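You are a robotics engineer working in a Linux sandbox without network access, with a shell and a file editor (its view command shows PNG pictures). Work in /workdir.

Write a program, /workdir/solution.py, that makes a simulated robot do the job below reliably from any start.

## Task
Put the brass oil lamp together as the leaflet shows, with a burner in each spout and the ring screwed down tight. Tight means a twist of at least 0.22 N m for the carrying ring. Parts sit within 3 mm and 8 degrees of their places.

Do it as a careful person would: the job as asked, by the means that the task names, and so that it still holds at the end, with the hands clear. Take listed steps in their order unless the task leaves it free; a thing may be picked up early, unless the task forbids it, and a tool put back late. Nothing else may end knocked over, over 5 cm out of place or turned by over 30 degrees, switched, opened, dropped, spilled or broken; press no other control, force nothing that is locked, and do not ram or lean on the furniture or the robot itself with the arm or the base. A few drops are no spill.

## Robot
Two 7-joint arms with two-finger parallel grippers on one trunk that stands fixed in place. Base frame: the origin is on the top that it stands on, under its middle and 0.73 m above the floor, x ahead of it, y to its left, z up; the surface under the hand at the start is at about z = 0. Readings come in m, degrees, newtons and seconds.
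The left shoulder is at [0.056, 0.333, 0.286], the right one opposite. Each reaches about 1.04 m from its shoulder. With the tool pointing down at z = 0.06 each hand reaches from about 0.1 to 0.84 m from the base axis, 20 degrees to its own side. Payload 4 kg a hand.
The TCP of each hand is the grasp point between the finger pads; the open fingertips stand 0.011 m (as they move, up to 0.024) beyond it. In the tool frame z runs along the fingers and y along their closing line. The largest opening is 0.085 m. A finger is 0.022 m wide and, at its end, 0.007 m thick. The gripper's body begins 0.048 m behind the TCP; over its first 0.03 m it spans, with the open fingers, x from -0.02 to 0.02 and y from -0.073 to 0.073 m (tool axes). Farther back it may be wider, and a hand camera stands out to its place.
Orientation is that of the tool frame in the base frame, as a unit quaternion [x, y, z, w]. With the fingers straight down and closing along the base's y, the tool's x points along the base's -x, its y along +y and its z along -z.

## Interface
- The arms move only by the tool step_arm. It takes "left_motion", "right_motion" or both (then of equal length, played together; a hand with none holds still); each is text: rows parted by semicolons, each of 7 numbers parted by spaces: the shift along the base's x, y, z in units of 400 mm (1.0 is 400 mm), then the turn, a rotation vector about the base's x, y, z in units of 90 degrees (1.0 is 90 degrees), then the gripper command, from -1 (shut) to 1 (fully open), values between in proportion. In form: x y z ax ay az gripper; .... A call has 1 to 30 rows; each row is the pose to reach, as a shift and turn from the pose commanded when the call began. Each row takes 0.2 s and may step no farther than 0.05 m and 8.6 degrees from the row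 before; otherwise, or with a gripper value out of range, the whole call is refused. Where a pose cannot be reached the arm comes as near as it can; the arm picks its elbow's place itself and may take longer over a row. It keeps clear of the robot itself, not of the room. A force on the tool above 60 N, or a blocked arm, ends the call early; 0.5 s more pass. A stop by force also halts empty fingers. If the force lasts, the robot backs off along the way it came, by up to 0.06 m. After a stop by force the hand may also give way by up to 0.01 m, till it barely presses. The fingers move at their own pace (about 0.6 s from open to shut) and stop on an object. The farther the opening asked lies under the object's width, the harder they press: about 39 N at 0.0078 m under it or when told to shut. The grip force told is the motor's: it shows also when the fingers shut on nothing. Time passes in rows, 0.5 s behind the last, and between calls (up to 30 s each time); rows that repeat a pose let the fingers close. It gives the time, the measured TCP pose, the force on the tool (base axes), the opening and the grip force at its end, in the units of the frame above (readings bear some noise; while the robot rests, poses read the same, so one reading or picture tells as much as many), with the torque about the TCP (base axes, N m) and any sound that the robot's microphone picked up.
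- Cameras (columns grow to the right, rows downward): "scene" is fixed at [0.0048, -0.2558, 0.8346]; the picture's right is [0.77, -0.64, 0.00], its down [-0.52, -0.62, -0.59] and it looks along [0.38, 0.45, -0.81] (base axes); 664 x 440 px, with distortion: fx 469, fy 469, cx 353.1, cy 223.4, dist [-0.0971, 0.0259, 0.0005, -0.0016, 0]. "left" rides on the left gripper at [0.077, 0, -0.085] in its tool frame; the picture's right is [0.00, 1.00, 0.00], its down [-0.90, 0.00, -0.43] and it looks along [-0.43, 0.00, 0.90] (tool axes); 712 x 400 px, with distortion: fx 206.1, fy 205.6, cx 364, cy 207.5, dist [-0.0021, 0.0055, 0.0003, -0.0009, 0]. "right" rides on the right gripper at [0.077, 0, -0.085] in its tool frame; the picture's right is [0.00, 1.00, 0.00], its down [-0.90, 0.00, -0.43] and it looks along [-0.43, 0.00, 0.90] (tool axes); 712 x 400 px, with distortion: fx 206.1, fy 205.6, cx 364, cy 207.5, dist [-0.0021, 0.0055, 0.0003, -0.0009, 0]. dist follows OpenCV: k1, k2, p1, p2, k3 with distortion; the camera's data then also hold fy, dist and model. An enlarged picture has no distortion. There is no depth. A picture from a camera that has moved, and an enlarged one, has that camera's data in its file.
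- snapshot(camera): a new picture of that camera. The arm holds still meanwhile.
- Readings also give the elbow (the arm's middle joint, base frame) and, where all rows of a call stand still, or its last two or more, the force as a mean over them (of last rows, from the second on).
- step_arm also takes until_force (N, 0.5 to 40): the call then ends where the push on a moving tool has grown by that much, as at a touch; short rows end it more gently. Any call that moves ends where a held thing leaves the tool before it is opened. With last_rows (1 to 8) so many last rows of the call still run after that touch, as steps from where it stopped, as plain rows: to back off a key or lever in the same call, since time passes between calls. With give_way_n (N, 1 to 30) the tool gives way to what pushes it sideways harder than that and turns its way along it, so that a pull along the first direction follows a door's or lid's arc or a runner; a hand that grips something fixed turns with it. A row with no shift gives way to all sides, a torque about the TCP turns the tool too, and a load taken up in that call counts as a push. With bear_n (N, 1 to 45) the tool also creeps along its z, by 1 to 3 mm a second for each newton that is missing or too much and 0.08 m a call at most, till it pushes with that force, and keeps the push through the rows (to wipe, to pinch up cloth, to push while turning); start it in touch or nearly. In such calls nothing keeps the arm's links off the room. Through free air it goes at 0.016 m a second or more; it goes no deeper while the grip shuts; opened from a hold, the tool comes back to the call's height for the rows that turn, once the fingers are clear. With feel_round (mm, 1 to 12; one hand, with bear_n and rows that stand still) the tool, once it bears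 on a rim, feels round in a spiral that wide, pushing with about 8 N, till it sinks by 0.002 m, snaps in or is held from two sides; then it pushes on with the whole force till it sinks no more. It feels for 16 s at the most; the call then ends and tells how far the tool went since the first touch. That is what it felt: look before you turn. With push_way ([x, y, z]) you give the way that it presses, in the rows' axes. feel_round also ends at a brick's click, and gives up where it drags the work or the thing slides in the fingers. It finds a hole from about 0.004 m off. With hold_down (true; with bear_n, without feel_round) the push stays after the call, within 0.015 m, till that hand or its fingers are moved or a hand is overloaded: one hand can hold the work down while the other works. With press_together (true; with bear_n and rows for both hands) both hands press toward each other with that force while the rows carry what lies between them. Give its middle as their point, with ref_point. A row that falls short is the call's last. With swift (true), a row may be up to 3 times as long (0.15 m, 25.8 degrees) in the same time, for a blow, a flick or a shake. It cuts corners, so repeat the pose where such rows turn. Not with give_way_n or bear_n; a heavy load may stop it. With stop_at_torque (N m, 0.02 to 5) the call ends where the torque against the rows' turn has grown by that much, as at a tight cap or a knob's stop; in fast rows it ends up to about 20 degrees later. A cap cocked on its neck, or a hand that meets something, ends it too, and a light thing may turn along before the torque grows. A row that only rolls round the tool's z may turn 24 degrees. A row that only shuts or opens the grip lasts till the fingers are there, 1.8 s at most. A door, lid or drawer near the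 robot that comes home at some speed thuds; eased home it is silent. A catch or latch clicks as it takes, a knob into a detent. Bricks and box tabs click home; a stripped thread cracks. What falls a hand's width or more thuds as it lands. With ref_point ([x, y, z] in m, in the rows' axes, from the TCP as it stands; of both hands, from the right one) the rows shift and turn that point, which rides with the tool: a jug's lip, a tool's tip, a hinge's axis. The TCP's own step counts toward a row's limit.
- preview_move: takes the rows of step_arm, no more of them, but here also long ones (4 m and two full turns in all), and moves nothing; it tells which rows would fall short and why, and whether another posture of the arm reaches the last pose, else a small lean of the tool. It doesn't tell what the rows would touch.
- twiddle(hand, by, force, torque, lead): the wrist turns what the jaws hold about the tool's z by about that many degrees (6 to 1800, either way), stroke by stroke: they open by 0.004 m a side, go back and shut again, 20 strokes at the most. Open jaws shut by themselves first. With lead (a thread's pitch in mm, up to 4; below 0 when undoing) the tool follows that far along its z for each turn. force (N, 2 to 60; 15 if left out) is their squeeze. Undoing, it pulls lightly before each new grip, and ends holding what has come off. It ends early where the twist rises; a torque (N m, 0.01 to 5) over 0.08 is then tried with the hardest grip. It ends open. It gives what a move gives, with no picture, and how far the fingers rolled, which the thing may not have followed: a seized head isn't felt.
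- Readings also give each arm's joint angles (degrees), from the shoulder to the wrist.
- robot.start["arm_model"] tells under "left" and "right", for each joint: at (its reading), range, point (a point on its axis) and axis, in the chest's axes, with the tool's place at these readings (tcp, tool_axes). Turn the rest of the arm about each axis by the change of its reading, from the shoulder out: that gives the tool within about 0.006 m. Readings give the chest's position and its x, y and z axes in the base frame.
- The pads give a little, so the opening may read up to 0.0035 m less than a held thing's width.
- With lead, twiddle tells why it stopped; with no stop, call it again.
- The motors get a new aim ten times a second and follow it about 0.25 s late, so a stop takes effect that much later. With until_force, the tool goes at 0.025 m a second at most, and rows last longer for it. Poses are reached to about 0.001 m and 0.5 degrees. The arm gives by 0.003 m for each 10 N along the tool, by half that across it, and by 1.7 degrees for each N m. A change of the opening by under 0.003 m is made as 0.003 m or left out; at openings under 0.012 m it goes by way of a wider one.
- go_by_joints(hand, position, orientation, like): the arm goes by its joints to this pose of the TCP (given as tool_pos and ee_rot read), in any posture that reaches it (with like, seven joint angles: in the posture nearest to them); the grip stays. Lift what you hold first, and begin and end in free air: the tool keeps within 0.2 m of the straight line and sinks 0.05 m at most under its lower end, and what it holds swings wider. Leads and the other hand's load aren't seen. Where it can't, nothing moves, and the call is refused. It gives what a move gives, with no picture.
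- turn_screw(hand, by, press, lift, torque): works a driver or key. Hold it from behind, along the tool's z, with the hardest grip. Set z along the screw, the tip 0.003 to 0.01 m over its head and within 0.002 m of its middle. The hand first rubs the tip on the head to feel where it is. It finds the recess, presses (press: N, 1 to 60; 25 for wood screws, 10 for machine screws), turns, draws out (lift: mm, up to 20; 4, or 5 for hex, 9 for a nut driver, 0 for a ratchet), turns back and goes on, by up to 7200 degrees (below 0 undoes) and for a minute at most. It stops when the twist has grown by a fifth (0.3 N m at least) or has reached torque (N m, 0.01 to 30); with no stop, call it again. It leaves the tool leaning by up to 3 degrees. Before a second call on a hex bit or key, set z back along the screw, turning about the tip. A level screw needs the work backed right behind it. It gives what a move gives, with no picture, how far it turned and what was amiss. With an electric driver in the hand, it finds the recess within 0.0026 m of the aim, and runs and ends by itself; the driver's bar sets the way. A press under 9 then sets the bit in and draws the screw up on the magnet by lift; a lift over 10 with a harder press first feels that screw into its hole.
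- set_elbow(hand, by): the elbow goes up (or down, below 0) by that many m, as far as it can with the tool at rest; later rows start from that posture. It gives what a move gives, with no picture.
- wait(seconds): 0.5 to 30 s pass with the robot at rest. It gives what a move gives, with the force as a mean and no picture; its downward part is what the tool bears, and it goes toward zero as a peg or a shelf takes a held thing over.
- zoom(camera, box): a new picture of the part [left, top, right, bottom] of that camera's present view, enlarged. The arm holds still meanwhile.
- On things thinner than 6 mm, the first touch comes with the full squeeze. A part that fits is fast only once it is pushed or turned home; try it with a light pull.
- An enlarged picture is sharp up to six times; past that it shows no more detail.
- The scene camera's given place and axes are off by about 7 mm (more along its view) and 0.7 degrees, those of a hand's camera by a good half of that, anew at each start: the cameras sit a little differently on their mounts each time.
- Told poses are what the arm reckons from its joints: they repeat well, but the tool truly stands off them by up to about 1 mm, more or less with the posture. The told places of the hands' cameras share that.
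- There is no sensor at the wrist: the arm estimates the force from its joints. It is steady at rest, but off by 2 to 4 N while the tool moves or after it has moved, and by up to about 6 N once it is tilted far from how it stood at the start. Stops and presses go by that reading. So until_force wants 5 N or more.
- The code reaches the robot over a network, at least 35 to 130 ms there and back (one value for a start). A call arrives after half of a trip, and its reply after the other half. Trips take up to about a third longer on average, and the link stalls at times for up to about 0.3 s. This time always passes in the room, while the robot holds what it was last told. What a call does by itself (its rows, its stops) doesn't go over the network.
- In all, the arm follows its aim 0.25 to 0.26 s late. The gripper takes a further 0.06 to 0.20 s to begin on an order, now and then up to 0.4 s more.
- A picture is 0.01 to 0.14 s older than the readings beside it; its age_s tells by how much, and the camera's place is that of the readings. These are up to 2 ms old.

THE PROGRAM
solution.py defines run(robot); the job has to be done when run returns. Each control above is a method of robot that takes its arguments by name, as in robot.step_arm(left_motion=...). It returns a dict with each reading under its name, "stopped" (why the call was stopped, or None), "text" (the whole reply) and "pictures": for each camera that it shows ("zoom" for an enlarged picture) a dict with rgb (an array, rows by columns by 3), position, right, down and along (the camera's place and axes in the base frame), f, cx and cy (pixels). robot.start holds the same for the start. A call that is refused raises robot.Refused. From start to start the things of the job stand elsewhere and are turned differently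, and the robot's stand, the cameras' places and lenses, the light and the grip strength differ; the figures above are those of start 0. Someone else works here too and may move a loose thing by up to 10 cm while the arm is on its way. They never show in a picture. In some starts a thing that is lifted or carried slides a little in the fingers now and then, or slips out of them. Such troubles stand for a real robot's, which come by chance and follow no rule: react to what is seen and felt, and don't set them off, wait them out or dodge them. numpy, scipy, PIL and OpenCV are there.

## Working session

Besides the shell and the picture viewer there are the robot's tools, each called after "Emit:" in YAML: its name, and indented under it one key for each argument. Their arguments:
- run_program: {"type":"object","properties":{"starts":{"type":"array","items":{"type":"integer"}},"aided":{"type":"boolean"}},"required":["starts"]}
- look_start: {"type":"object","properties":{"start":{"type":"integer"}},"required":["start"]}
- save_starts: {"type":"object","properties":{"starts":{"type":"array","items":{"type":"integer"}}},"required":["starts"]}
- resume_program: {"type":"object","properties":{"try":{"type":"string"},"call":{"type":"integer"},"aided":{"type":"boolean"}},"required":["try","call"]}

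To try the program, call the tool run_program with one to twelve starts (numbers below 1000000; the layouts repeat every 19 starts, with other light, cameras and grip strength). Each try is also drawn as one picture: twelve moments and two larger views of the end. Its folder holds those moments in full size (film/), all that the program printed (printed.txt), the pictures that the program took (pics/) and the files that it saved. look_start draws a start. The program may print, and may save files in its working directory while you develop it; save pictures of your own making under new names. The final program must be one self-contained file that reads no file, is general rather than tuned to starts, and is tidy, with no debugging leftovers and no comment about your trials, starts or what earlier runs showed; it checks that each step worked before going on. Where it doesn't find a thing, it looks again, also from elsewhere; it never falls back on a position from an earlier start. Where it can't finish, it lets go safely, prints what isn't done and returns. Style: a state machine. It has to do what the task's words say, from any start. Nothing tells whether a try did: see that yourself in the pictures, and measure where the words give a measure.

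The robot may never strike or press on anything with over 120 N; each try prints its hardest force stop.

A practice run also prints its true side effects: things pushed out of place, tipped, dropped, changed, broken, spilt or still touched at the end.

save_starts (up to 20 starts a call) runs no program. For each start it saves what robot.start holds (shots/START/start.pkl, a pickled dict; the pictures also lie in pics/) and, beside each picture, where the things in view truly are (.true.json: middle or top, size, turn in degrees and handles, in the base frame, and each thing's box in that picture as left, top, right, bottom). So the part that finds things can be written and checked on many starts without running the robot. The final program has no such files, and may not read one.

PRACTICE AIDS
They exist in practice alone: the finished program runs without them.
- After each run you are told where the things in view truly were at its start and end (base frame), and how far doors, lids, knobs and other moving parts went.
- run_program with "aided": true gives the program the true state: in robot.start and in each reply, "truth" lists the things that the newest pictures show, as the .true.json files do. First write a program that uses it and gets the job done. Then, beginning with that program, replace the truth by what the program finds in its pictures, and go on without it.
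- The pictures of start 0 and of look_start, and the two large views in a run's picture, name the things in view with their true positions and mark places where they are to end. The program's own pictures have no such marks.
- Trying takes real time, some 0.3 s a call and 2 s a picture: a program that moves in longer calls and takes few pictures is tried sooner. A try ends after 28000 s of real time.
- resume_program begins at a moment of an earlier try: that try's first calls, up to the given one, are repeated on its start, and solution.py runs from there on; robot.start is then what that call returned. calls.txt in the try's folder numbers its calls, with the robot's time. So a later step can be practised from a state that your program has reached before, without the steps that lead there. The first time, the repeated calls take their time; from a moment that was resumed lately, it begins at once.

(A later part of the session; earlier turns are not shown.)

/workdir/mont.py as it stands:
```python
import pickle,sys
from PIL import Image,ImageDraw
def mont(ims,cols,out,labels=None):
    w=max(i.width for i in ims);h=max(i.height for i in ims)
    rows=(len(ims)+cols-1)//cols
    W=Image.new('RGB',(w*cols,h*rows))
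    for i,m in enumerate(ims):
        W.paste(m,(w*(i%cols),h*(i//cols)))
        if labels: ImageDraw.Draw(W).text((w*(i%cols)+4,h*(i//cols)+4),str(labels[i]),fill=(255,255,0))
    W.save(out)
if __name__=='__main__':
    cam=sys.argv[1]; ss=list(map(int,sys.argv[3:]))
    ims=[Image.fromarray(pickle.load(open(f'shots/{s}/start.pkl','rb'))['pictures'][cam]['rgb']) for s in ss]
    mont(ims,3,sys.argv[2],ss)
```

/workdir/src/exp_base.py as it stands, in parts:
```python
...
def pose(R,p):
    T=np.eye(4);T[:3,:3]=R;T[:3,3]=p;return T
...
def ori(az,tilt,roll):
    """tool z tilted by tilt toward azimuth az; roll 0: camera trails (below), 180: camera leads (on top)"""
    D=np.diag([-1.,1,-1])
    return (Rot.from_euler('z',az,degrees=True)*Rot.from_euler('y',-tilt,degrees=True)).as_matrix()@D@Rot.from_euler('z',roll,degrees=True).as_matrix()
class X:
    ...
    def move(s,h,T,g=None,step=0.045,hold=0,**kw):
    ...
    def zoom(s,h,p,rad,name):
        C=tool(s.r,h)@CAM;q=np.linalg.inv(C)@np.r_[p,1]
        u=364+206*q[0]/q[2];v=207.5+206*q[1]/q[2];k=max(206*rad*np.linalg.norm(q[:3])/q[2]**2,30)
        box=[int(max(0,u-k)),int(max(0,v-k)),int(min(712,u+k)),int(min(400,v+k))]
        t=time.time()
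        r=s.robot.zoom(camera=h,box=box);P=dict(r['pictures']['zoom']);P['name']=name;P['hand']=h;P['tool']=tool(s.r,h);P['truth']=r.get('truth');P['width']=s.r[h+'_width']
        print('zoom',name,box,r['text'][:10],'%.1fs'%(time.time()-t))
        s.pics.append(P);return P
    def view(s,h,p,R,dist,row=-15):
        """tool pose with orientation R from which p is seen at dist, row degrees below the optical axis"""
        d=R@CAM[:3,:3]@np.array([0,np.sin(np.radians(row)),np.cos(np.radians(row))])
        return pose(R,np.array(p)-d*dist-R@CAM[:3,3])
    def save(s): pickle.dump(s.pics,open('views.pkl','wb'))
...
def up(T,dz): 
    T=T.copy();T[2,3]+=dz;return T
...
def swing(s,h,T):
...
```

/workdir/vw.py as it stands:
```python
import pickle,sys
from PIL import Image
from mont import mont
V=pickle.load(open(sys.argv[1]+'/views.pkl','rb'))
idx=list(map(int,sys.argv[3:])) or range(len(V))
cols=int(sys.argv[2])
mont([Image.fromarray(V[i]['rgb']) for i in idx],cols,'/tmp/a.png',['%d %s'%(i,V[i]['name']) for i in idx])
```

Emit:
run_program:
  starts: [0]
  aided: true

```text
start 0: the program ran to its end; ended at 122 s after 61 calls; force stops 0; side effects: none; picture: runs/009_start0/film.png
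truly, at the start (base frame, m): lamp foot middle [0.395, 0.141, 0.111], turned -68.0 degrees; lamp font middle [0.315, 0.383, 0.039], turned -50.0 degrees; wick burner middle [0.387, 0.028, 0.017], turned -94.0 degrees; wick burner middle [0.167, -0.033, 0.017], turned 49.0 degrees; wick burner middle [0.34, -0.008, 0.023], turned -90.0 degrees; wick burner middle [0.34, -0.06, 0.023], turned -90.0 degrees; font dome middle [0.503, 0.41, 0.036], turned 105.0 degrees; shade holder middle [0.395, -0.09, 0.04], turned 93.0 degrees; carrying ring middle [0.301, -0.157, 0.013], turned 84.0 degrees; burner board middle [0.385, -0.06, 0.013], turned -90.0 degrees; pegged board middle [0.385, 0.36, 0.013], turned -90.0 degrees; lamp leaflet middle [0.606, 0.15, 0.133], turned -90.0 degrees
truly, at the end (base frame, m): lamp foot middle [0.395, 0.141, 0.111], turned -68.0 degrees; lamp font middle [0.315, 0.383, 0.039], turned -50.0 degrees; wick burner middle [0.387, 0.028, 0.017], turned -94.0 degrees; wick burner middle [0.167, -0.033, 0.017], turned 49.0 degrees; wick burner middle [0.34, -0.008, 0.023], turned -90.0 degrees; wick burner middle [0.34, -0.06, 0.023], turned -90.0 degrees; font dome middle [0.504, 0.41, 0.036], turned 113.0 degrees; shade holder middle [0.395, -0.09, 0.04], turned 93.0 degrees; carrying ring middle [0.301, -0.157, 0.013], turned 84.0 degrees; burner board middle [0.385, -0.06, 0.013], turned -90.0 degrees; pegged board middle [0.385, 0.36, 0.013], turned -90.0 degrees; lamp leaflet middle [0.606, 0.15, 0.133], turned -90.0 degrees
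] 1.69 times 0.6s
swing right 25 [-0.1  0.   0.2] None [-11.   4.  -0.  85.   0.  91.  11.] [-5.3, 4.2, 7.1, 85.0, -0.4, 90.7, 12.7]
swing left 35 [-0.3  0.4  0. ] None [  8.  40. -15. 114. -72.  88.  62.] [-11.4, 49.2, -44.5, 113.1, -61.5, 69.5, 53.4]
swing right 14 [ 0.1  0.7 -0.2] None [ -21.    5.  -77.   65.   -9.   94. -148.] [17.6, 2.6, -31.4, 63.7, -14.9, 94.9, -142.6]
zoom side font dome [309, 0, 416, 54] 6.66 times 0.8s
zoom hand [193, 0, 447, 214] 1.86 times 0.7s
move right 8 err mm [0.8 0.6 0.2] deg [-0.09  0.06  0.1 ] None q [-12.7, -1.0, 12.8, 77.3, -24.1, 113.1, -72.2] F [0.3, 0.3, -0.8] w 0.0851 3.0s []
swing left 13 [0.4 0.2 0. ] None [ -2.  43. -30. 114. -68.  80. 148.] [-19.7, 59.5, -61.8, 112.7, -50.4, 56.0, 133.4]
swing right 8 [0.3 0.7 0.2] None [ -21.    5.  -77.   65.   -9.   94. -148.] [18.8, 2.7, -30.3, 63.5, -14.7, 95.0, -142.5]
zoom side font dome [311, 0, 417, 55] 6.72 times 0.6s
zoom hand [194, 0, 448, 214] 1.86 times 0.6s
move right 8 err mm [ 0.5 -0.4  0.1] deg [ 0.08 -0.11  0.14] None q [-11.9, -1.1, 14.0, 77.5, -24.2, 113.1, -71.8] F [-0.3, 1.2, 0.2] w 0.0851 2.3s []
swing right 15 [-0.1  0.2  0.6] None [  53.   18.   89.   85.  -19.   94. -146.] [6.0, 4.1, 19.6, 85.3, -1.3, 90.9, -166.5]
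swing left 47 [ 0.5  0.2 -0.3] None [  25.   27.   58.   75.  -22.   90. -150.] [2.3, 19.1, 19.1, 75.1, -6.4, 86.8, -163.7]
move left 7 err mm [ 0.2 -0.1  0.2] deg [-0.23 -0.11 -0.23] None q [-1.3, 36.4, 13.7, 104.3, -12.8, 40.8, -157.6] F [0.7, 0.1, -1.3] w 0.0221 2.4s []
move left 1 err mm [-0.2 -0.1 -0.4] deg [-0.23 -0.11 -0.23] None q [-1.7, 38.5, 13.2, 105.1, -13.8, 37.9, -156.8] F [0.7, -1.1, 1.2] w 0.0221 0.9s []
move left 1 err mm [-0.1 -0.4  0.3] deg [0.   0.11 0.11] None q [-1.1, 38.5, 13.6, 105.0, -13.7, 38.2, -157.4] F [-1.1, -0.4, 1.2] w 0.0851 0.9s []
move left 7 err mm [-0.6 -0.2  0. ] deg [0.   0.   0.11] None q [2.8, 19.0, 19.5, 75.3, -6.2, 86.8, -164.0] F [-0.5, -0.3, 0.0] w 0.0851 1.4s []
swing right 20 [0.6 0.6 0.2] None [-40.  34. -64.  67. -25.  92. -96.] [-9.8, 24.0, -2.8, 66.4, -51.4, 107.8, -76.5]
move right 5 err mm [-0.4  0.2 -0.6] deg [0.07 0.02 0.12] None q [-9.9, 32.3, -2.5, 91.8, -48.0, 86.2, -50.4] F [0.9, 0.5, 1.8] w 0.0851 1.2s []
zoom foot [306, 106, 421, 221] 3.45 times 0.7s
zoom foot [332, 110, 394, 173] 6.29 times 0.6s
zoom foot [333, 175, 393, 235] 6.61 times 0.6s
zoom shade [356, 0, 476, 89] 4.50 times 0.5s
zoom font [337, 141, 397, 201] 6.61 times 0.5s
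zoom leaf [111, 14, 391, 293] 1.42 times 0.7s
```

```bash
cd /workdir; R=$(ls -d runs/* | tail -1); grep -E "swing|grip|weight" $R/printed.txt | head -14; python3 vw.py $R 3 0 1 2 3 4 5 6 7 8 9
```

```text
grip 0.0499 38.4
weight [0.3, -1.7, -2.5] [0.18, 0.11, -0.11]
swing right 25 [ 0.8 -0.5 -0.2] None [-11.   4.  -0.  85.   0.  91.  11.] [5.4, 4.4, 19.2, 85.0, -1.4, 91.0, 13.5]
swing left 27 [ 0.3  0.2 -0.5] None [  8.  40. -15. 114. -72.  88.  62.] [-17.3, 55.3, -55.8, 113.0, -55.2, 60.7, 47.8]
swing right 14 [-0.5 -0.3 -0.2] None [ -21.    5.  -77.   65.   -9.   94. -148.] [27.0, 1.7, -21.0, 64.3, -15.8, 94.7, -141.8]
swing left 7 [ 0.1  0.2 -0.1] None [  8.  40. -15. 114. -72.  88. 107.] [-21.1, 61.9, -65.2, 112.8, -47.5, 53.2, 85.8]
swing right 8 [ 1.1 -0.4 -0.2] None [ -21.    5.  -77.   65.   -9.   94. -148.] [26.2, 1.8, -21.4, 64.3, -16.1, 94.7, -141.5]
swing right 15 [0.  0.3 0.5] None [  53.   18.   89.   85.  -19.   94. -146.] [7.9, 4.0, 21.7, 85.4, -1.4, 90.7, -166.2]
swing left 39 [ 0.2 -0.1  0.1] None [ 101.   14.  128.  104.  -11.   85. -146.] [-30.1, -6.7, -15.6, 103.5, -1.7, 83.2, -160.4]
grip 0.0221 38.7
weight [-0.2, -2.5, -1.0] [0.3, -0.12, -0.03]
swing right 25 [-0.1  0.   0.2] None [-11.   4.  -0.  85.   0.  91.  11.] [-5.3, 4.2, 7.1, 85.0, -0.4, 90.7, 12.7]
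swing left 35 [-0.3  0.4  0. ] None [  8.  40. -15. 114. -72.  88.  62.] [-11.4, 49.2, -44.5, 113.1, -61.5, 69.5, 53.4]
swing right 14 [ 0.1  0.7 -0.2] None [ -21.    5.  -77.   65.   -9.   94. -148.] [17.6, 2.6, -31.4, 63.7, -14.9, 94.9, -142.6]
```

View /tmp/a.png

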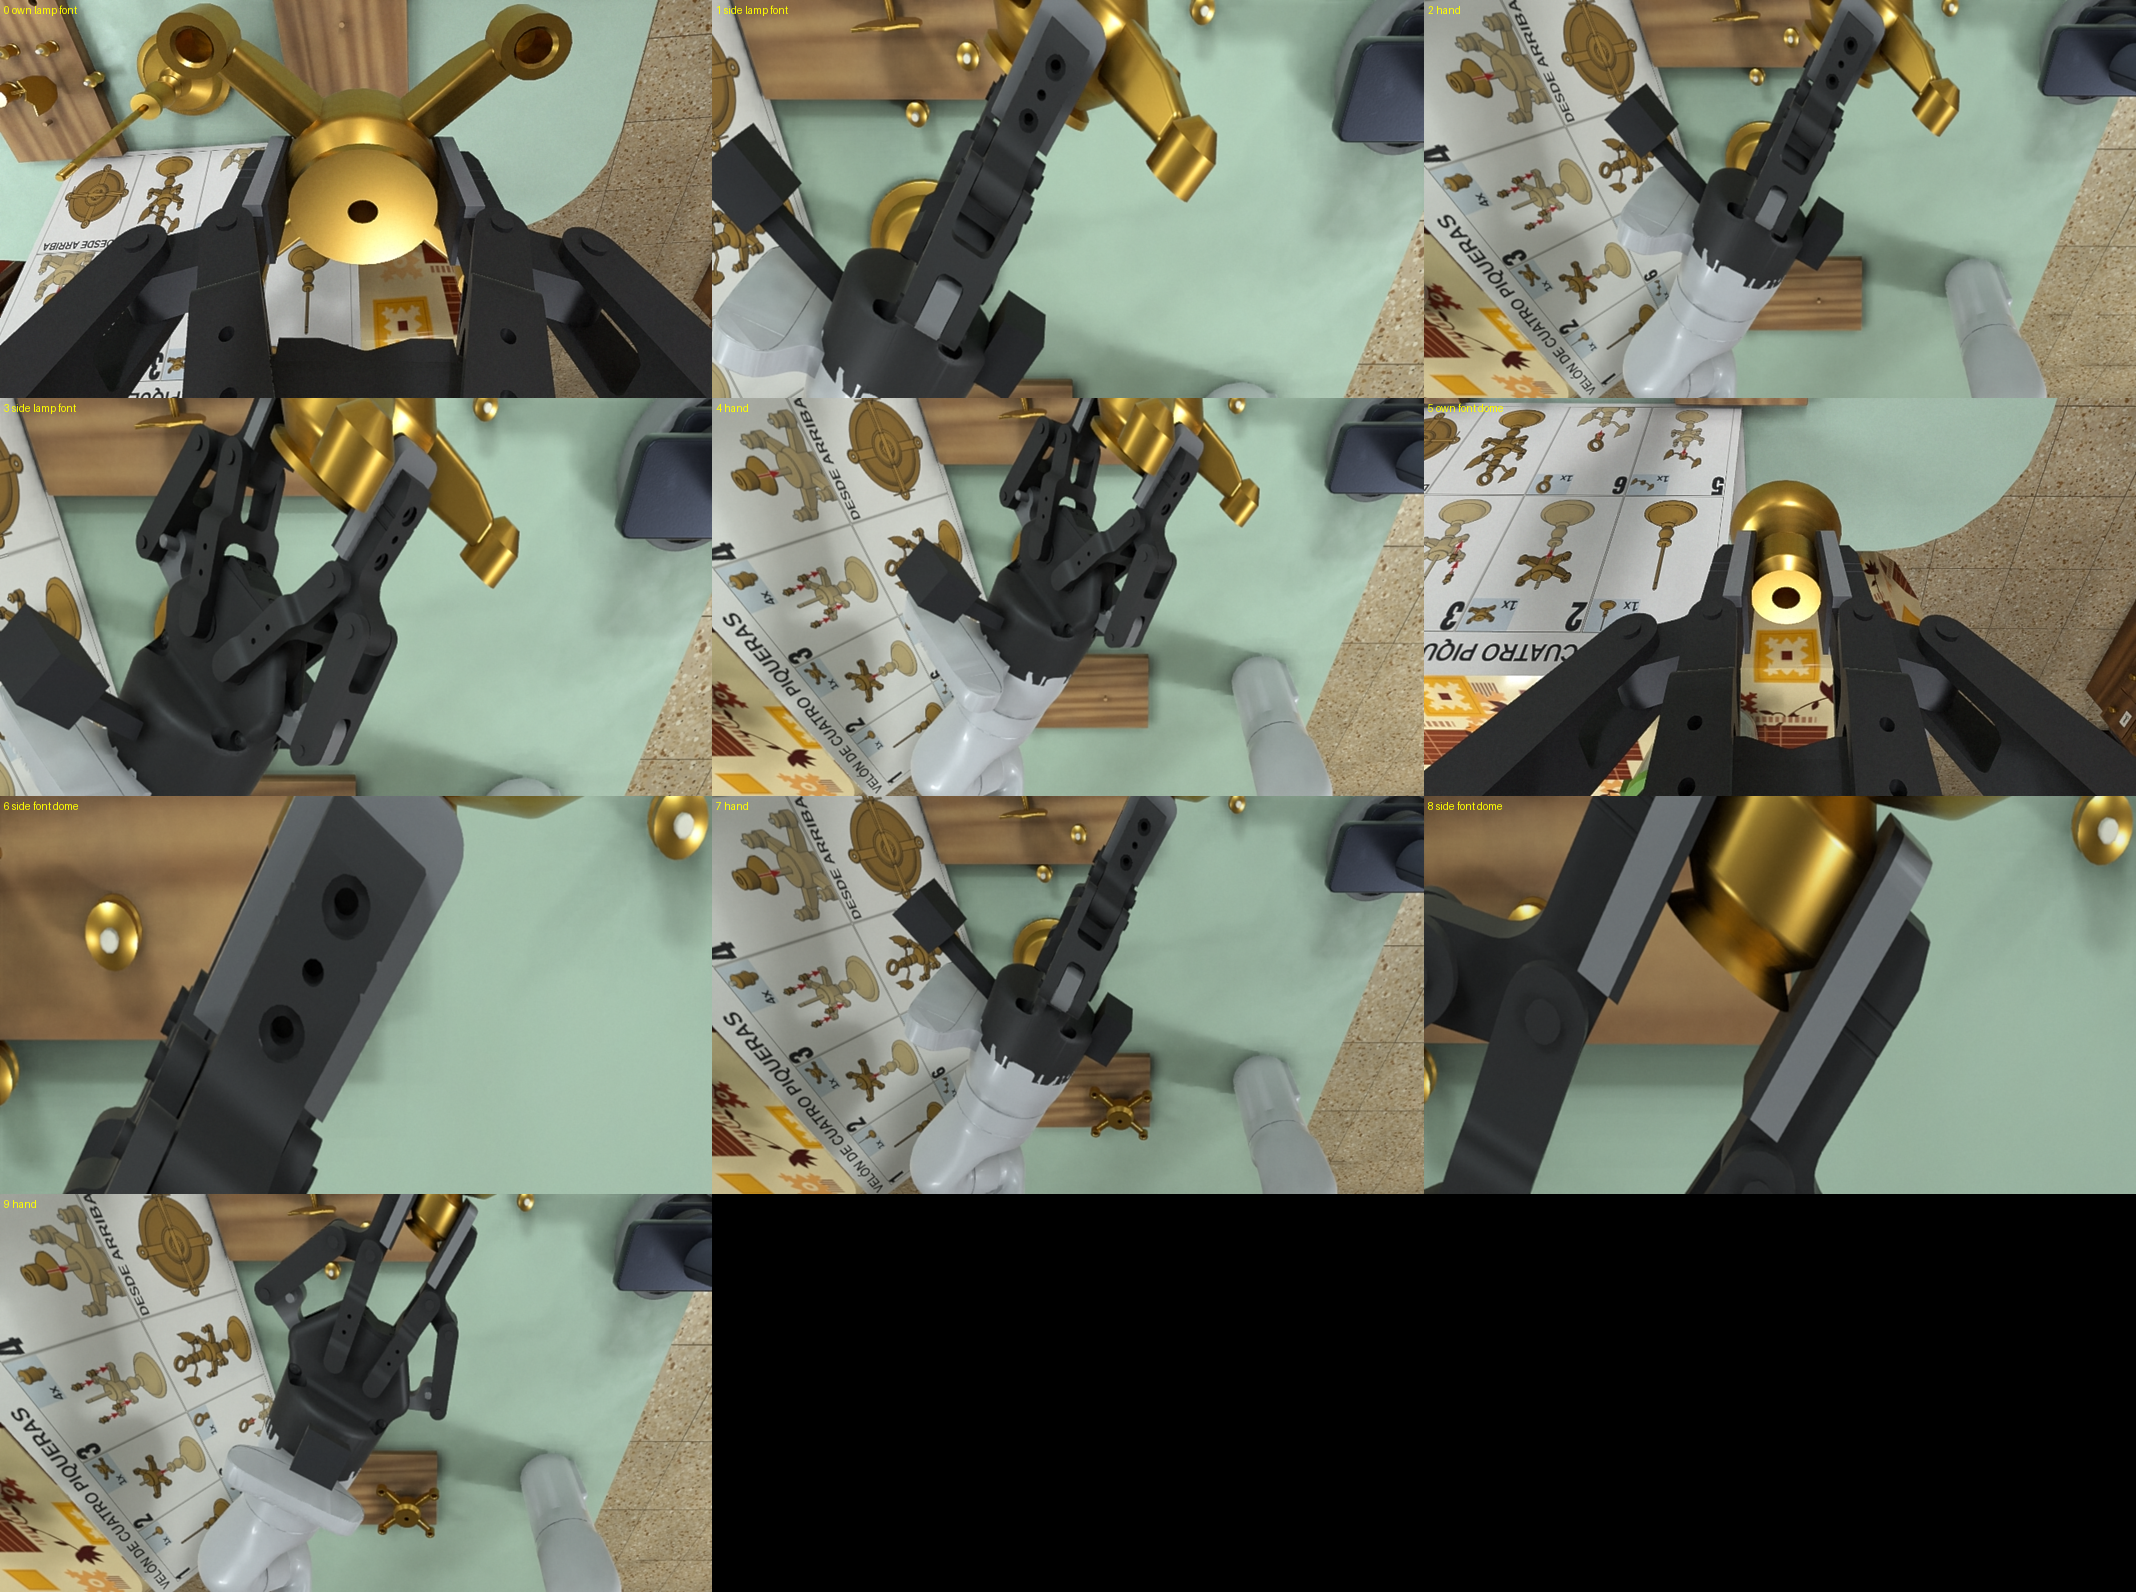

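```bash
cd /workdir; python3 vw.py runs/009_start0 2 10 11 12 13 14 15
```

```text
(no output)
```

View /tmp/a.png

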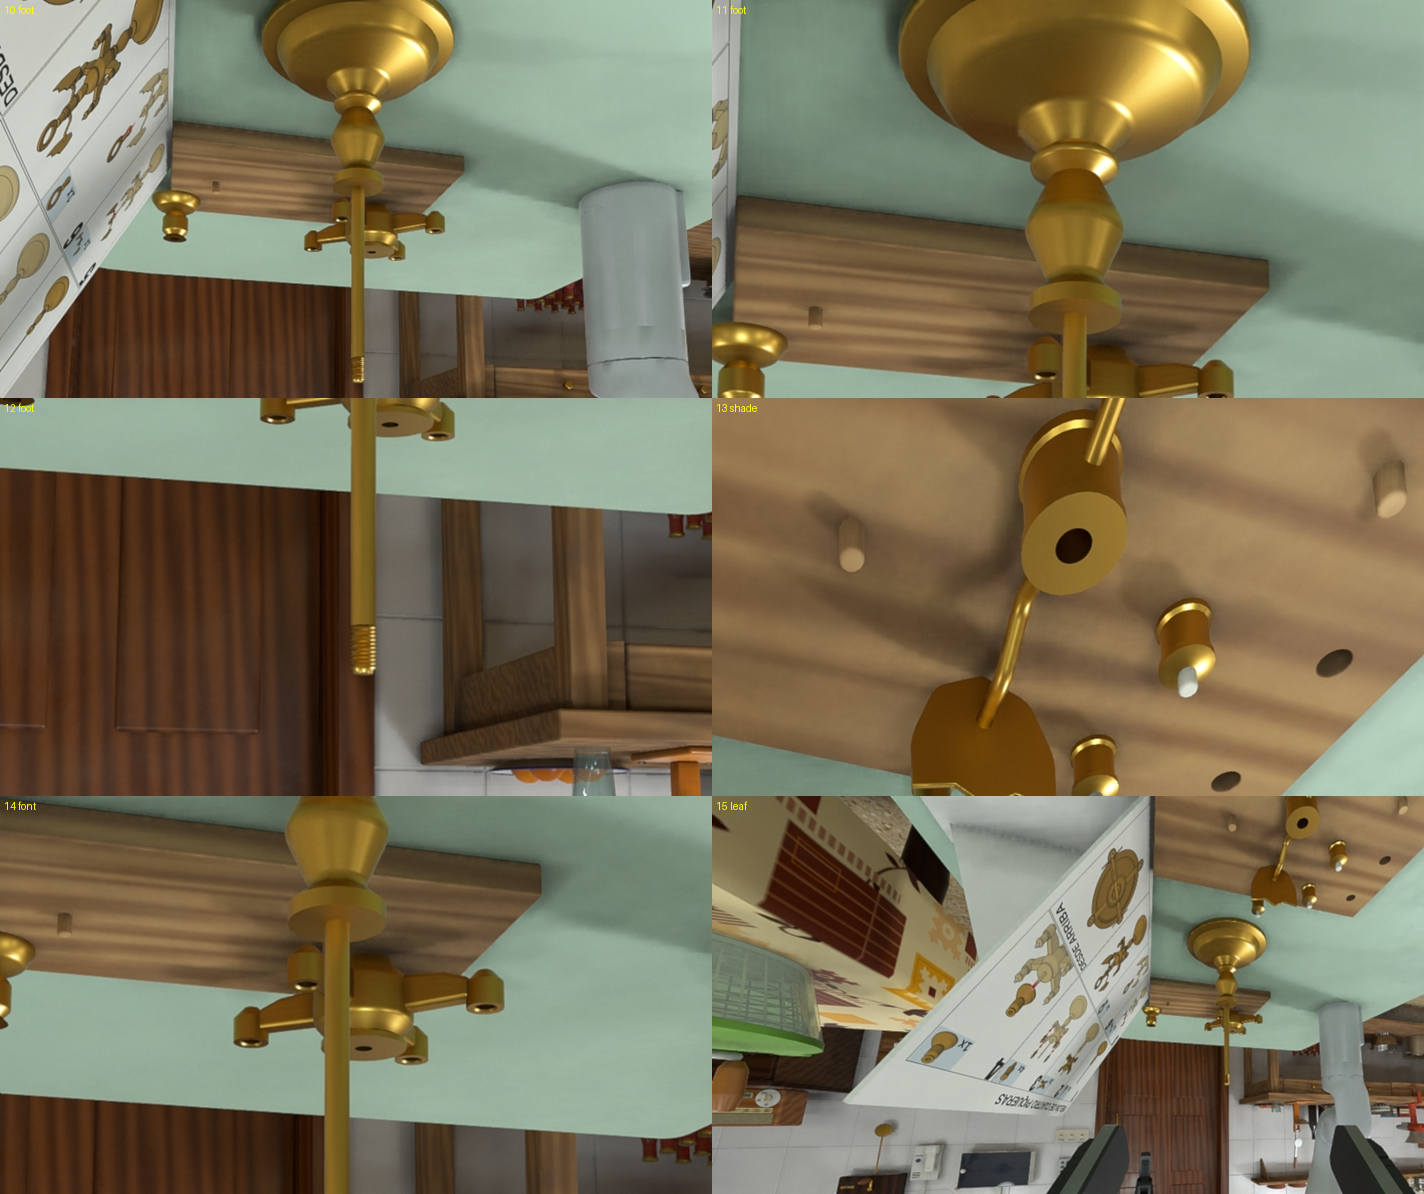

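```bash
cd /workdir
cat > src/e4.py <<'E'
def run(robot):
    x=X(robot)
    tr={}
    for t in robot.start['truth']: tr.setdefault(t['name'],[]).append(t)
    C=lambda n:np.array(tr[n][0]['centre'])
    def level(h,p,az,dist,rads,name,tilt=64.4,row=0):
        T=x.view(h,p,ori(az,tilt,0),dist,row);x.swing(h,pose(x.cmd[h][:3,:3],[*x.cmd[h][:2,3],0.36]));x.swing(h,pose(T[:3,:3],[*T[:2,3],0.36]));x.move(h,T)
        for r in rads:x.zoom(h,p,r,name)
    try:
        foot=C('lamp foot')
        x.swing('right',pose(ori(0,0,180),[0.4,-0.4,0.4]))
        level('left',C('lamp font')+[0,0,0.004],-140,0.22,[0.045],'font')
        level('left',C('font dome')+[0,0,0.004],-90,0.2,[0.025],'dome')
        for h in('left','right'):
            for az,tilt in ((0,0),(90,0),(180,0),(-90,0),(-90,25) if h=='left' else (90,25)):
                p=foot*[1,1,0]+[0,0,0.09]
                T=x.view(h,p,ori(az,tilt,0),0.4,0);x.swing(h,pose(x.cmd[h][:3,:3],[*x.cmd[h][:2,3],0.36]));x.swing(h,T)
                x.zoom(h,p,0.11,'cal');x.zoom(h,foot*[1,1,0],0.07,'cal');x.zoom(h,foot*[1,1,0]+[0,0,0.19],0.04,'cal')
            if h=='left':
                x.swing('left',pose(ori(0,0,180),[0.4,0.45,0.4]))
        for z in(0.12,0.2):
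            level('right',foot*[1,1,0]+[0,0,z],105,0.24,[0.035],'foot')
            if z==0.12: x.zoom('right',foot*[1,1,0]+[0,0,0.07],0.04,'foot');x.zoom('right',foot*[1,1,0]+[0,0,0.025],0.04,'foot')
        level('right',C('shade holder')+[0,0,0.005],93,0.25,[0.03],'shade')
    finally: x.save()
E
cat > src/e5.py <<'E'
def run(robot):
    x=X(robot)
    tr={}
    for t in robot.start['truth']: tr.setdefault(t['name'],[]).append(t)
    C=lambda n:np.array(tr[n][0]['centre'])
    try:
        foot=C('lamp foot');h='right'
        x.swing('left',pose(ori(0,0,180),[0.4,0.45,0.4]))
        for az,tilt in ((0,0),(90,0),(180,0),(-90,0),(90,25)):
                p=foot*[1,1,0]+[0,0,0.09]
                T=x.view(h,p,ori(az,tilt,0),0.4,0);x.swing(h,pose(x.cmd[h][:3,:3],[*x.cmd[h][:2,3],0.36]));x.swing(h,T)
                x.zoom(h,p,0.11,'cal');x.zoom(h,foot*[1,1,0],0.07,'cal');x.zoom(h,foot*[1,1,0]+[0,0,0.19],0.04,'cal')
        for n,rad in(('shade holder',0.04),('carrying ring',0.036)):
            p=C(n);y=tr[n][0]['yaw']
            for az,row in((y,-25),(y,5),(y+180,5),(y+90,5)):
                T=x.view(h,p,ori(az,0,0),0.21,row);x.swing(h,pose(x.cmd[h][:3,:3],[*x.cmd[h][:2,3],0.25]));x.swing(h,up(T,0.1));x.move(h,T)
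                x.zoom(h,p,rad*(1.7 if n[0]=='s' and az!=y+90 else 1),n)
    finally: x.save()
E
cat src/exp_base.py src/e4.py > solution.py
```

```text
(no output)
```

Emit:
run_program:
  starts: [0]
  aided: true

```text
start 0: the program crashed; ended at 68 s after 51 calls; force stops 0; side effects: none; picture: runs/010_start0/film.png
truly, at the start (base frame, m): lamp foot middle [0.395, 0.141, 0.111], turned -68.0 degrees; lamp font middle [0.315, 0.383, 0.039], turned -50.0 degrees; wick burner middle [0.387, 0.028, 0.017], turned -94.0 degrees; wick burner middle [0.167, -0.033, 0.017], turned 49.0 degrees; wick burner middle [0.34, -0.008, 0.023], turned -90.0 degrees; wick burner middle [0.34, -0.06, 0.023], turned -90.0 degrees; font dome middle [0.503, 0.41, 0.036], turned 105.0 degrees; shade holder middle [0.395, -0.09, 0.04], turned 93.0 degrees; carrying ring middle [0.301, -0.157, 0.013], turned 84.0 degrees; burner board middle [0.385, -0.06, 0.013], turned -90.0 degrees; pegged board middle [0.385, 0.36, 0.013], turned -90.0 degrees; lamp leaflet middle [0.606, 0.15, 0.133], turned -90.0 degrees
truly, at the end (base frame, m): lamp foot middle [0.395, 0.141, 0.111], turned -68.0 degrees; lamp font middle [0.315, 0.383, 0.039], turned -50.0 degrees; wick burner middle [0.387, 0.028, 0.017], turned -94.0 degrees; wick burner middle [0.167, -0.033, 0.017], turned 49.0 degrees; wick burner middle [0.34, -0.008, 0.023], turned -90.0 degrees; wick burner middle [0.34, -0.06, 0.023], turned -90.0 degrees; font dome middle [0.503, 0.41, 0.036], turned 105.0 degrees; shade holder middle [0.395, -0.09, 0.04], turned 93.0 degrees; carrying ring middle [0.301, -0.157, 0.013], turned 84.0 degrees; lamp leaflet middle [0.606, 0.15, 0.133], turned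 -90.0 degrees; burner board middle [0.385, -0.06, 0.013], turned -90.0 degrees; pegged board middle [0.385, 0.36, 0.013], turned -90.0 degrees
  69.  -0.  89. -24.] [-2.6, 26.0, -67.8, 86.9, 52.5, 77.8, 28.2]
swing left 13 [ 15.  -53.2   0.7] None [  16.    5.    0.   91.   -0.   85. -106.] [12.7, 28.2, -42.5, 72.6, 31.9, 111.0, -41.9]
zoom cal [386, 52, 566, 232] 2.20 times 0.5s
zoom cal [431, 80, 526, 175] 4.17 times 0.5s
zoom cal [430, 127, 513, 210] 4.77 times 0.4s
swing left 1 [ 15.1 -53.1   0.4] None [  16.    5.    0.   92.   -0.   83. -106.] [12.7, 28.4, -42.4, 73.4, 31.9, 110.2, -42.2]
swing left 5 [ 14.7 -53.7   0.3] None [-23.  10.   0. 102. -23.  79. -60.] [-28.6, 16.3, -47.2, 94.7, 12.9, 80.1, -10.9]
zoom cal [383, 50, 575, 241] 2.08 times 0.5s
zoom cal [409, 85, 502, 179] 4.21 times 0.4s
zoom cal [472, 119, 581, 228] 3.64 times 0.4s
swing left 14 [ 15.  -53.6   0.8] None [-19.   6.   0.  83.  -0.  91.  19.] [-33.1, -14.0, -15.5, 107.1, -8.2, 58.3, 118.6]
swing right 1 [ 0.4  0.2 -0.3] None [-11.   5.  -0.  92.   0.  83.  11.] [5.3, 4.6, 18.8, 92.1, -1.3, 83.7, 13.7]
swing right 25 [-0.5  0.3 -0.5] None [ 63.  31.  -0.  53.   0.  95. 117.] [51.6, 32.7, -24.6, 53.8, 13.2, 95.7, 108.9]
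zoom cal [306, 150, 420, 263] 3.51 times 0.5s
zoom cal [333, 160, 393, 220] 6.61 times 0.4s
zoom cal [333, 206, 393, 266] 6.61 times 0.4s
swing right 1 [-0.3  0.2  0. ] None [ 63.  31.  -0.  55.   0.  94. 117.] [51.4, 32.6, -24.6, 54.9, 13.1, 94.6, 108.7]
swing right 37 [-0.1 -0.5 -0.3] None [  48.   27.   -0.   60.    0.   93. -138.] [65.9, 28.2, 33.4, 61.8, -15.2, 94.1, -127.0]
zoom cal [307, 151, 420, 264] 3.51 times 0.5s
zoom cal [333, 161, 393, 221] 6.61 times 0.5s
zoom cal [333, 206, 393, 266] 6.61 times 0.4s
swing right 1 [-0.1 -0.1  0.6] None [  48.   27.   -0.   61.    0.   92. -138.] [66.0, 28.2, 33.3, 62.7, -15.1, 93.2, -126.8]
Traceback (most recent call last):
  File "solution.py", line 118, in run
    T=x.view(h,p,ori(az,tilt,0),0.4,0);x.swing(h,pose(x.cmd[h][:3,:3],[*x.cmd[h][:2,3],0.36]));x.swing(h,T)
                                                                                               ~~~~~~~^^^^^
  File "solution.py", line 87, in swing
    q0=canon(h,s.cmd[h]);q1=canon(h,T);A=s.cmd[h]
                            ~~~~~^^^^^
  File "solution.py", line 85, in canon
    return Q[c.argmin()]
             ~~~~~~~~^^
ValueError: attempt to get argmin of an empty sequence
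```

```bash
cd /workdir; cat src/exp_base.py src/e5.py > solution.py
```

```text
(no output)
```

Emit:
run_program:
  starts: [4]
  aided: true

```text
start 4: the program ran to its end; ended at 90 s after 64 calls; force stops 0; side effects: none; picture: runs/011_start4/film.png
truly, at the start (base frame, m): lamp foot middle [0.312, 0.102, 0.111], turned -128.0 degrees; lamp font middle [0.25, 0.383, 0.039], turned 117.0 degrees; wick burner middle [0.204, -0.022, 0.017], turned 11.0 degrees; wick burner middle [0.106, -0.075, 0.017], turned 173.0 degrees; wick burner middle [0.29, -0.058, 0.023], turned -90.0 degrees; wick burner middle [0.319, -0.256, 0.017], turned -53.0 degrees; font dome middle [0.42, 0.31, 0.036], turned -90.0 degrees; shade holder middle [0.417, -0.231, 0.021], turned -6.0 degrees; carrying ring middle [0.285, -0.178, 0.024], turned 151.0 degrees; lamp leaflet middle [0.556, 0.1, 0.133], turned -90.0 degrees; pegged board middle [0.335, 0.31, 0.013], turned -90.0 degrees; burner board middle [0.335, -0.11, 0.013], turned -90.0 degrees
truly, at the end (base frame, m): lamp foot middle [0.312, 0.102, 0.111], turned -128.0 degrees; lamp font middle [0.25, 0.383, 0.039], turned 117.0 degrees; wick burner middle [0.204, -0.022, 0.017], turned 11.0 degrees; wick burner middle [0.106, -0.075, 0.017], turned 173.0 degrees; wick burner middle [0.29, -0.058, 0.023], turned -90.0 degrees; wick burner middle [0.319, -0.256, 0.017], turned -53.0 degrees; font dome middle [0.42, 0.31, 0.036], turned -90.0 degrees; shade holder middle [0.417, -0.231, 0.021], turned -6.0 degrees; carrying ring middle [0.285, -0.178, 0.024], turned 151.0 degrees; burner board middle [0.335, -0.11, 0.013], turned -90.0 degrees; lamp leaflet middle [0.556, 0.1,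 0.133], turned -90.0 degrees; pegged board middle [0.335, 0.31, 0.013], turned -90.0 degrees
] None [ 14.  18.  -0. 103.   0.  59. -20.] [28.1, 18.1, 18.7, 103.2, -6.6, 59.9, -13.2]
move right 3 err mm [ 0.6 -0.1  0.1] deg [-0.1   0.23 -0.19] None q [25.4, 27.3, 16.0, 111.7, -10.7, 42.6, -9.3] F [1.5, -1.7, -0.7] w 0.0852 0.8s []
zoom shade holder [296, 158, 431, 292] 2.96 times 0.4s
swing right 3 [-0.4 -0.1  0.2] None [ 14.  16.  -0.  99.   0.  65. -20.] [27.7, 15.5, 17.9, 99.8, -5.2, 65.5, -14.3]
swing right 13 [ 0.  -0.1 -0.4] None [  12.   13.   -0.  109.    0.   57. -108.] [40.1, 14.4, 36.4, 110.5, -10.3, 58.2, -95.2]
move right 3 err mm [-0.5 -0.5 -0.6] deg [0.25 0.07 0.09] None q [34.1, 25.0, 31.2, 119.5, -20.0, 40.7, -85.8] F [0.1, -0.9, 0.1] w 0.0852 0.9s []
zoom shade holder [323, 186, 403, 265] 5.02 times 0.5s
swing right 3 [-0.6  0.   0.7] None [  12.   11.   -0.  105.    0.   64. -108.] [41.2, 11.5, 36.5, 106.7, -7.6, 64.1, -97.9]
swing right 10 [ 0.  -0.3  0.4] None [ -65.    8. -123.  122.    8.   63.  -90.] [60.2, -4.6, 9.7, 122.4, 1.1, 62.2, -79.9]
move right 3 err mm [ 0.3 -0.6 -0.2] deg [-0.08  0.14 -0.07] None q [57.9, 6.7, 9.6, 134.7, -1.8, 38.9, -76.1] F [1.5, -1.6, -0.4] w 0.0852 0.6s []
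zoom carrying ring [320, 68, 406, 154] 4.61 times 0.7s
swing right 3 [ 0.  -0.3 -0.2] None [ -66.    8. -123.  122.    8.   63.  -90.] [57.0, -4.7, 7.0, 122.3, 0.7, 62.2, -79.5]
swing right 3 [-0.3  1.4  0.1] None [ 29.   4.  -0. 120.   0.  56. -58.] [45.6, 3.3, 17.9, 121.0, -1.2, 55.8, -55.9]
move right 3 err mm [0.  0.9 0.1] deg [0.   0.   0.18] None q [41.9, 15.6, 16.1, 131.3, -7.7, 33.9, -48.7] F [1.5, -1.7, 0.1] w 0.0852 0.9s []
zoom carrying ring [329, 189, 400, 260] 5.59 times 0.6s
swing right 3 [-0.4 -0.1  0.9] None [ 29.   1.  -0. 117.   0.  62. -58.] [44.9, 0.5, 16.7, 117.3, -0.2, 62.1, -56.9]
swing right 25 [0.1 0.4 0.3] None [ 39.   0.  -2. 124.   0.  56. 111.] [46.1, -0.2, 6.4, 124.5, 0.0, 55.7, 111.3]
move right 3 err mm [ 0.7 -0.2  0.2] deg [-0.11  0.03  0.04] None q [49.7, 12.8, 11.9, 135.5, -4.8, 32.2, 117.1] F [0.6, -0.5, 1.0] w 0.0852 0.6s []
zoom carrying ring [328, 189, 399, 260] 5.59 times 0.5s
swing right 4 [0.3 0.3 0. ] None [145.   7. 111. 120.  -8.  63. 121.] [54.6, -3.0, 14.0, 120.7, 1.1, 62.2, 110.0]
swing right 13 [ 0.1 -0.3 -0.1] None [ 37.   5.  -0. 119.   0.  56.  24.] [51.1, 4.9, 16.2, 119.3, -1.8, 56.0, 26.9]
move right 3 err mm [ 0.3  0.3 -0.5] deg [0.   0.   0.08] None q [52.3, 17.0, 19.5, 129.5, -9.9, 34.8, 35.6] F [0.5, -1.8, -0.5] w 0.0852 0.9s []
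zoom carrying ring [328, 190, 399, 261] 5.59 times 0.4s
```

```bash
cd /workdir; grep -v zoom runs/010_start0/printed.txt | sed -n 2,14p | cut -c1-150; python3 - <<'E'
import pickle
from PIL import Image
from mont import mont
A=pickle.load(open('runs/010_start0/views.pkl','rb'));B=pickle.load(open('runs/011_start4/views.pkl','rb'))
V=A[:2]+[B[i] for i in(15,16,17,18,19,21)]
mont([Image.fromarray(v['rgb']) for v in V],2,'/tmp/a.png',[v['name'] for v in V])
E
```

```text
swing left 1 [0.3 0.  0.1] None [-59.  26. -90.  89.  26.  91. 150.] [-55.3, 35.3, -96.3, 87.0, 35.3, 95.9, 141.9]
swing left 34 [ 13.5 -57.6   0.6] None [-38.  51. -25.  52. -11. 139. -33.] [-38.8, 37.0, -40.1, 63.8, 1.7, 117.4, 62.6]
move left 7 err mm [ 13.5 -57.4   0.6] deg [-49.28 -63.8  -67.07] None q [-38.4, 55.9, -34.4, 86.8, 12.2, 78.7, 66.1] F [-0.3, 0.0, -0.8] w 0.0851 1.2
swing left 7 [ 13.4 -57.8   1.4] None [-38.  51. -25.  52. -11. 139. -33.] [-39.1, 36.9, -40.8, 63.9, 2.0, 117.3, 62.1]
swing left 8 [ 14.2 -57.7   0.7] None [-67.  62. -69.  52.  -8. 108. -83.] [-46.0, 38.6, -30.1, 57.5, -15.6, 103.4, 31.0]
move left 7 err mm [ 13.3 -57.9   0.5] deg [ 17.25 -78.66 -67.02] None q [-47.0, 56.2, -27.0, 81.5, -9.5, 66.5, 46.1] F [0.6, -0.4, -1.3] w 0.0851 1.3
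swing left 7 [ 13.6 -58.    1.9] None [-67.  62. -69.  52.  -8. 108. -83.] [-45.8, 38.6, -30.0, 57.2, -15.7, 103.7, 31.3]
swing left 37 [ 14.7 -53.5   0.2] None [ -55.    6. -101.   97.    6.   85.  133.] [-3.1, 67.5, -123.3, 77.1, 39.6, 117.6, 175.4]
swing left 1 [ 14.6 -53.4   0.2] None [ -54.    6. -101.   98.    6.   84.  133.] [-3.4, 68.1, -123.1, 78.0, 39.8, 117.0, 175.3]
swing left 13 [ 15.1 -53.6   0.5] None [41. 18.  0. 74. -0. 88. 49.] [-18.2, 48.2, -106.2, 90.5, 49.1, 73.7, 105.6]
swing left 1 [ 14.9 -53.3   0. ] None [41. 18.  0. 75. -0. 87. 49.] [-18.4, 48.6, -106.0, 91.5, 49.5, 72.9, 105.4]
swing left 13 [ 14.7 -53.1   0.5] None [ 24.  22.   0.  68.  -0.  90. -24.] [-2.7, 25.9, -68.0, 85.9, 52.2, 78.6, 28.7]
swing left 1 [ 14.8 -53.    0.5] None [ 24.  22.   0.  69.  -0.  89. -24.] [-2.6, 26.0, -67.8, 86.9, 52.5, 77.8, 28.2]
```

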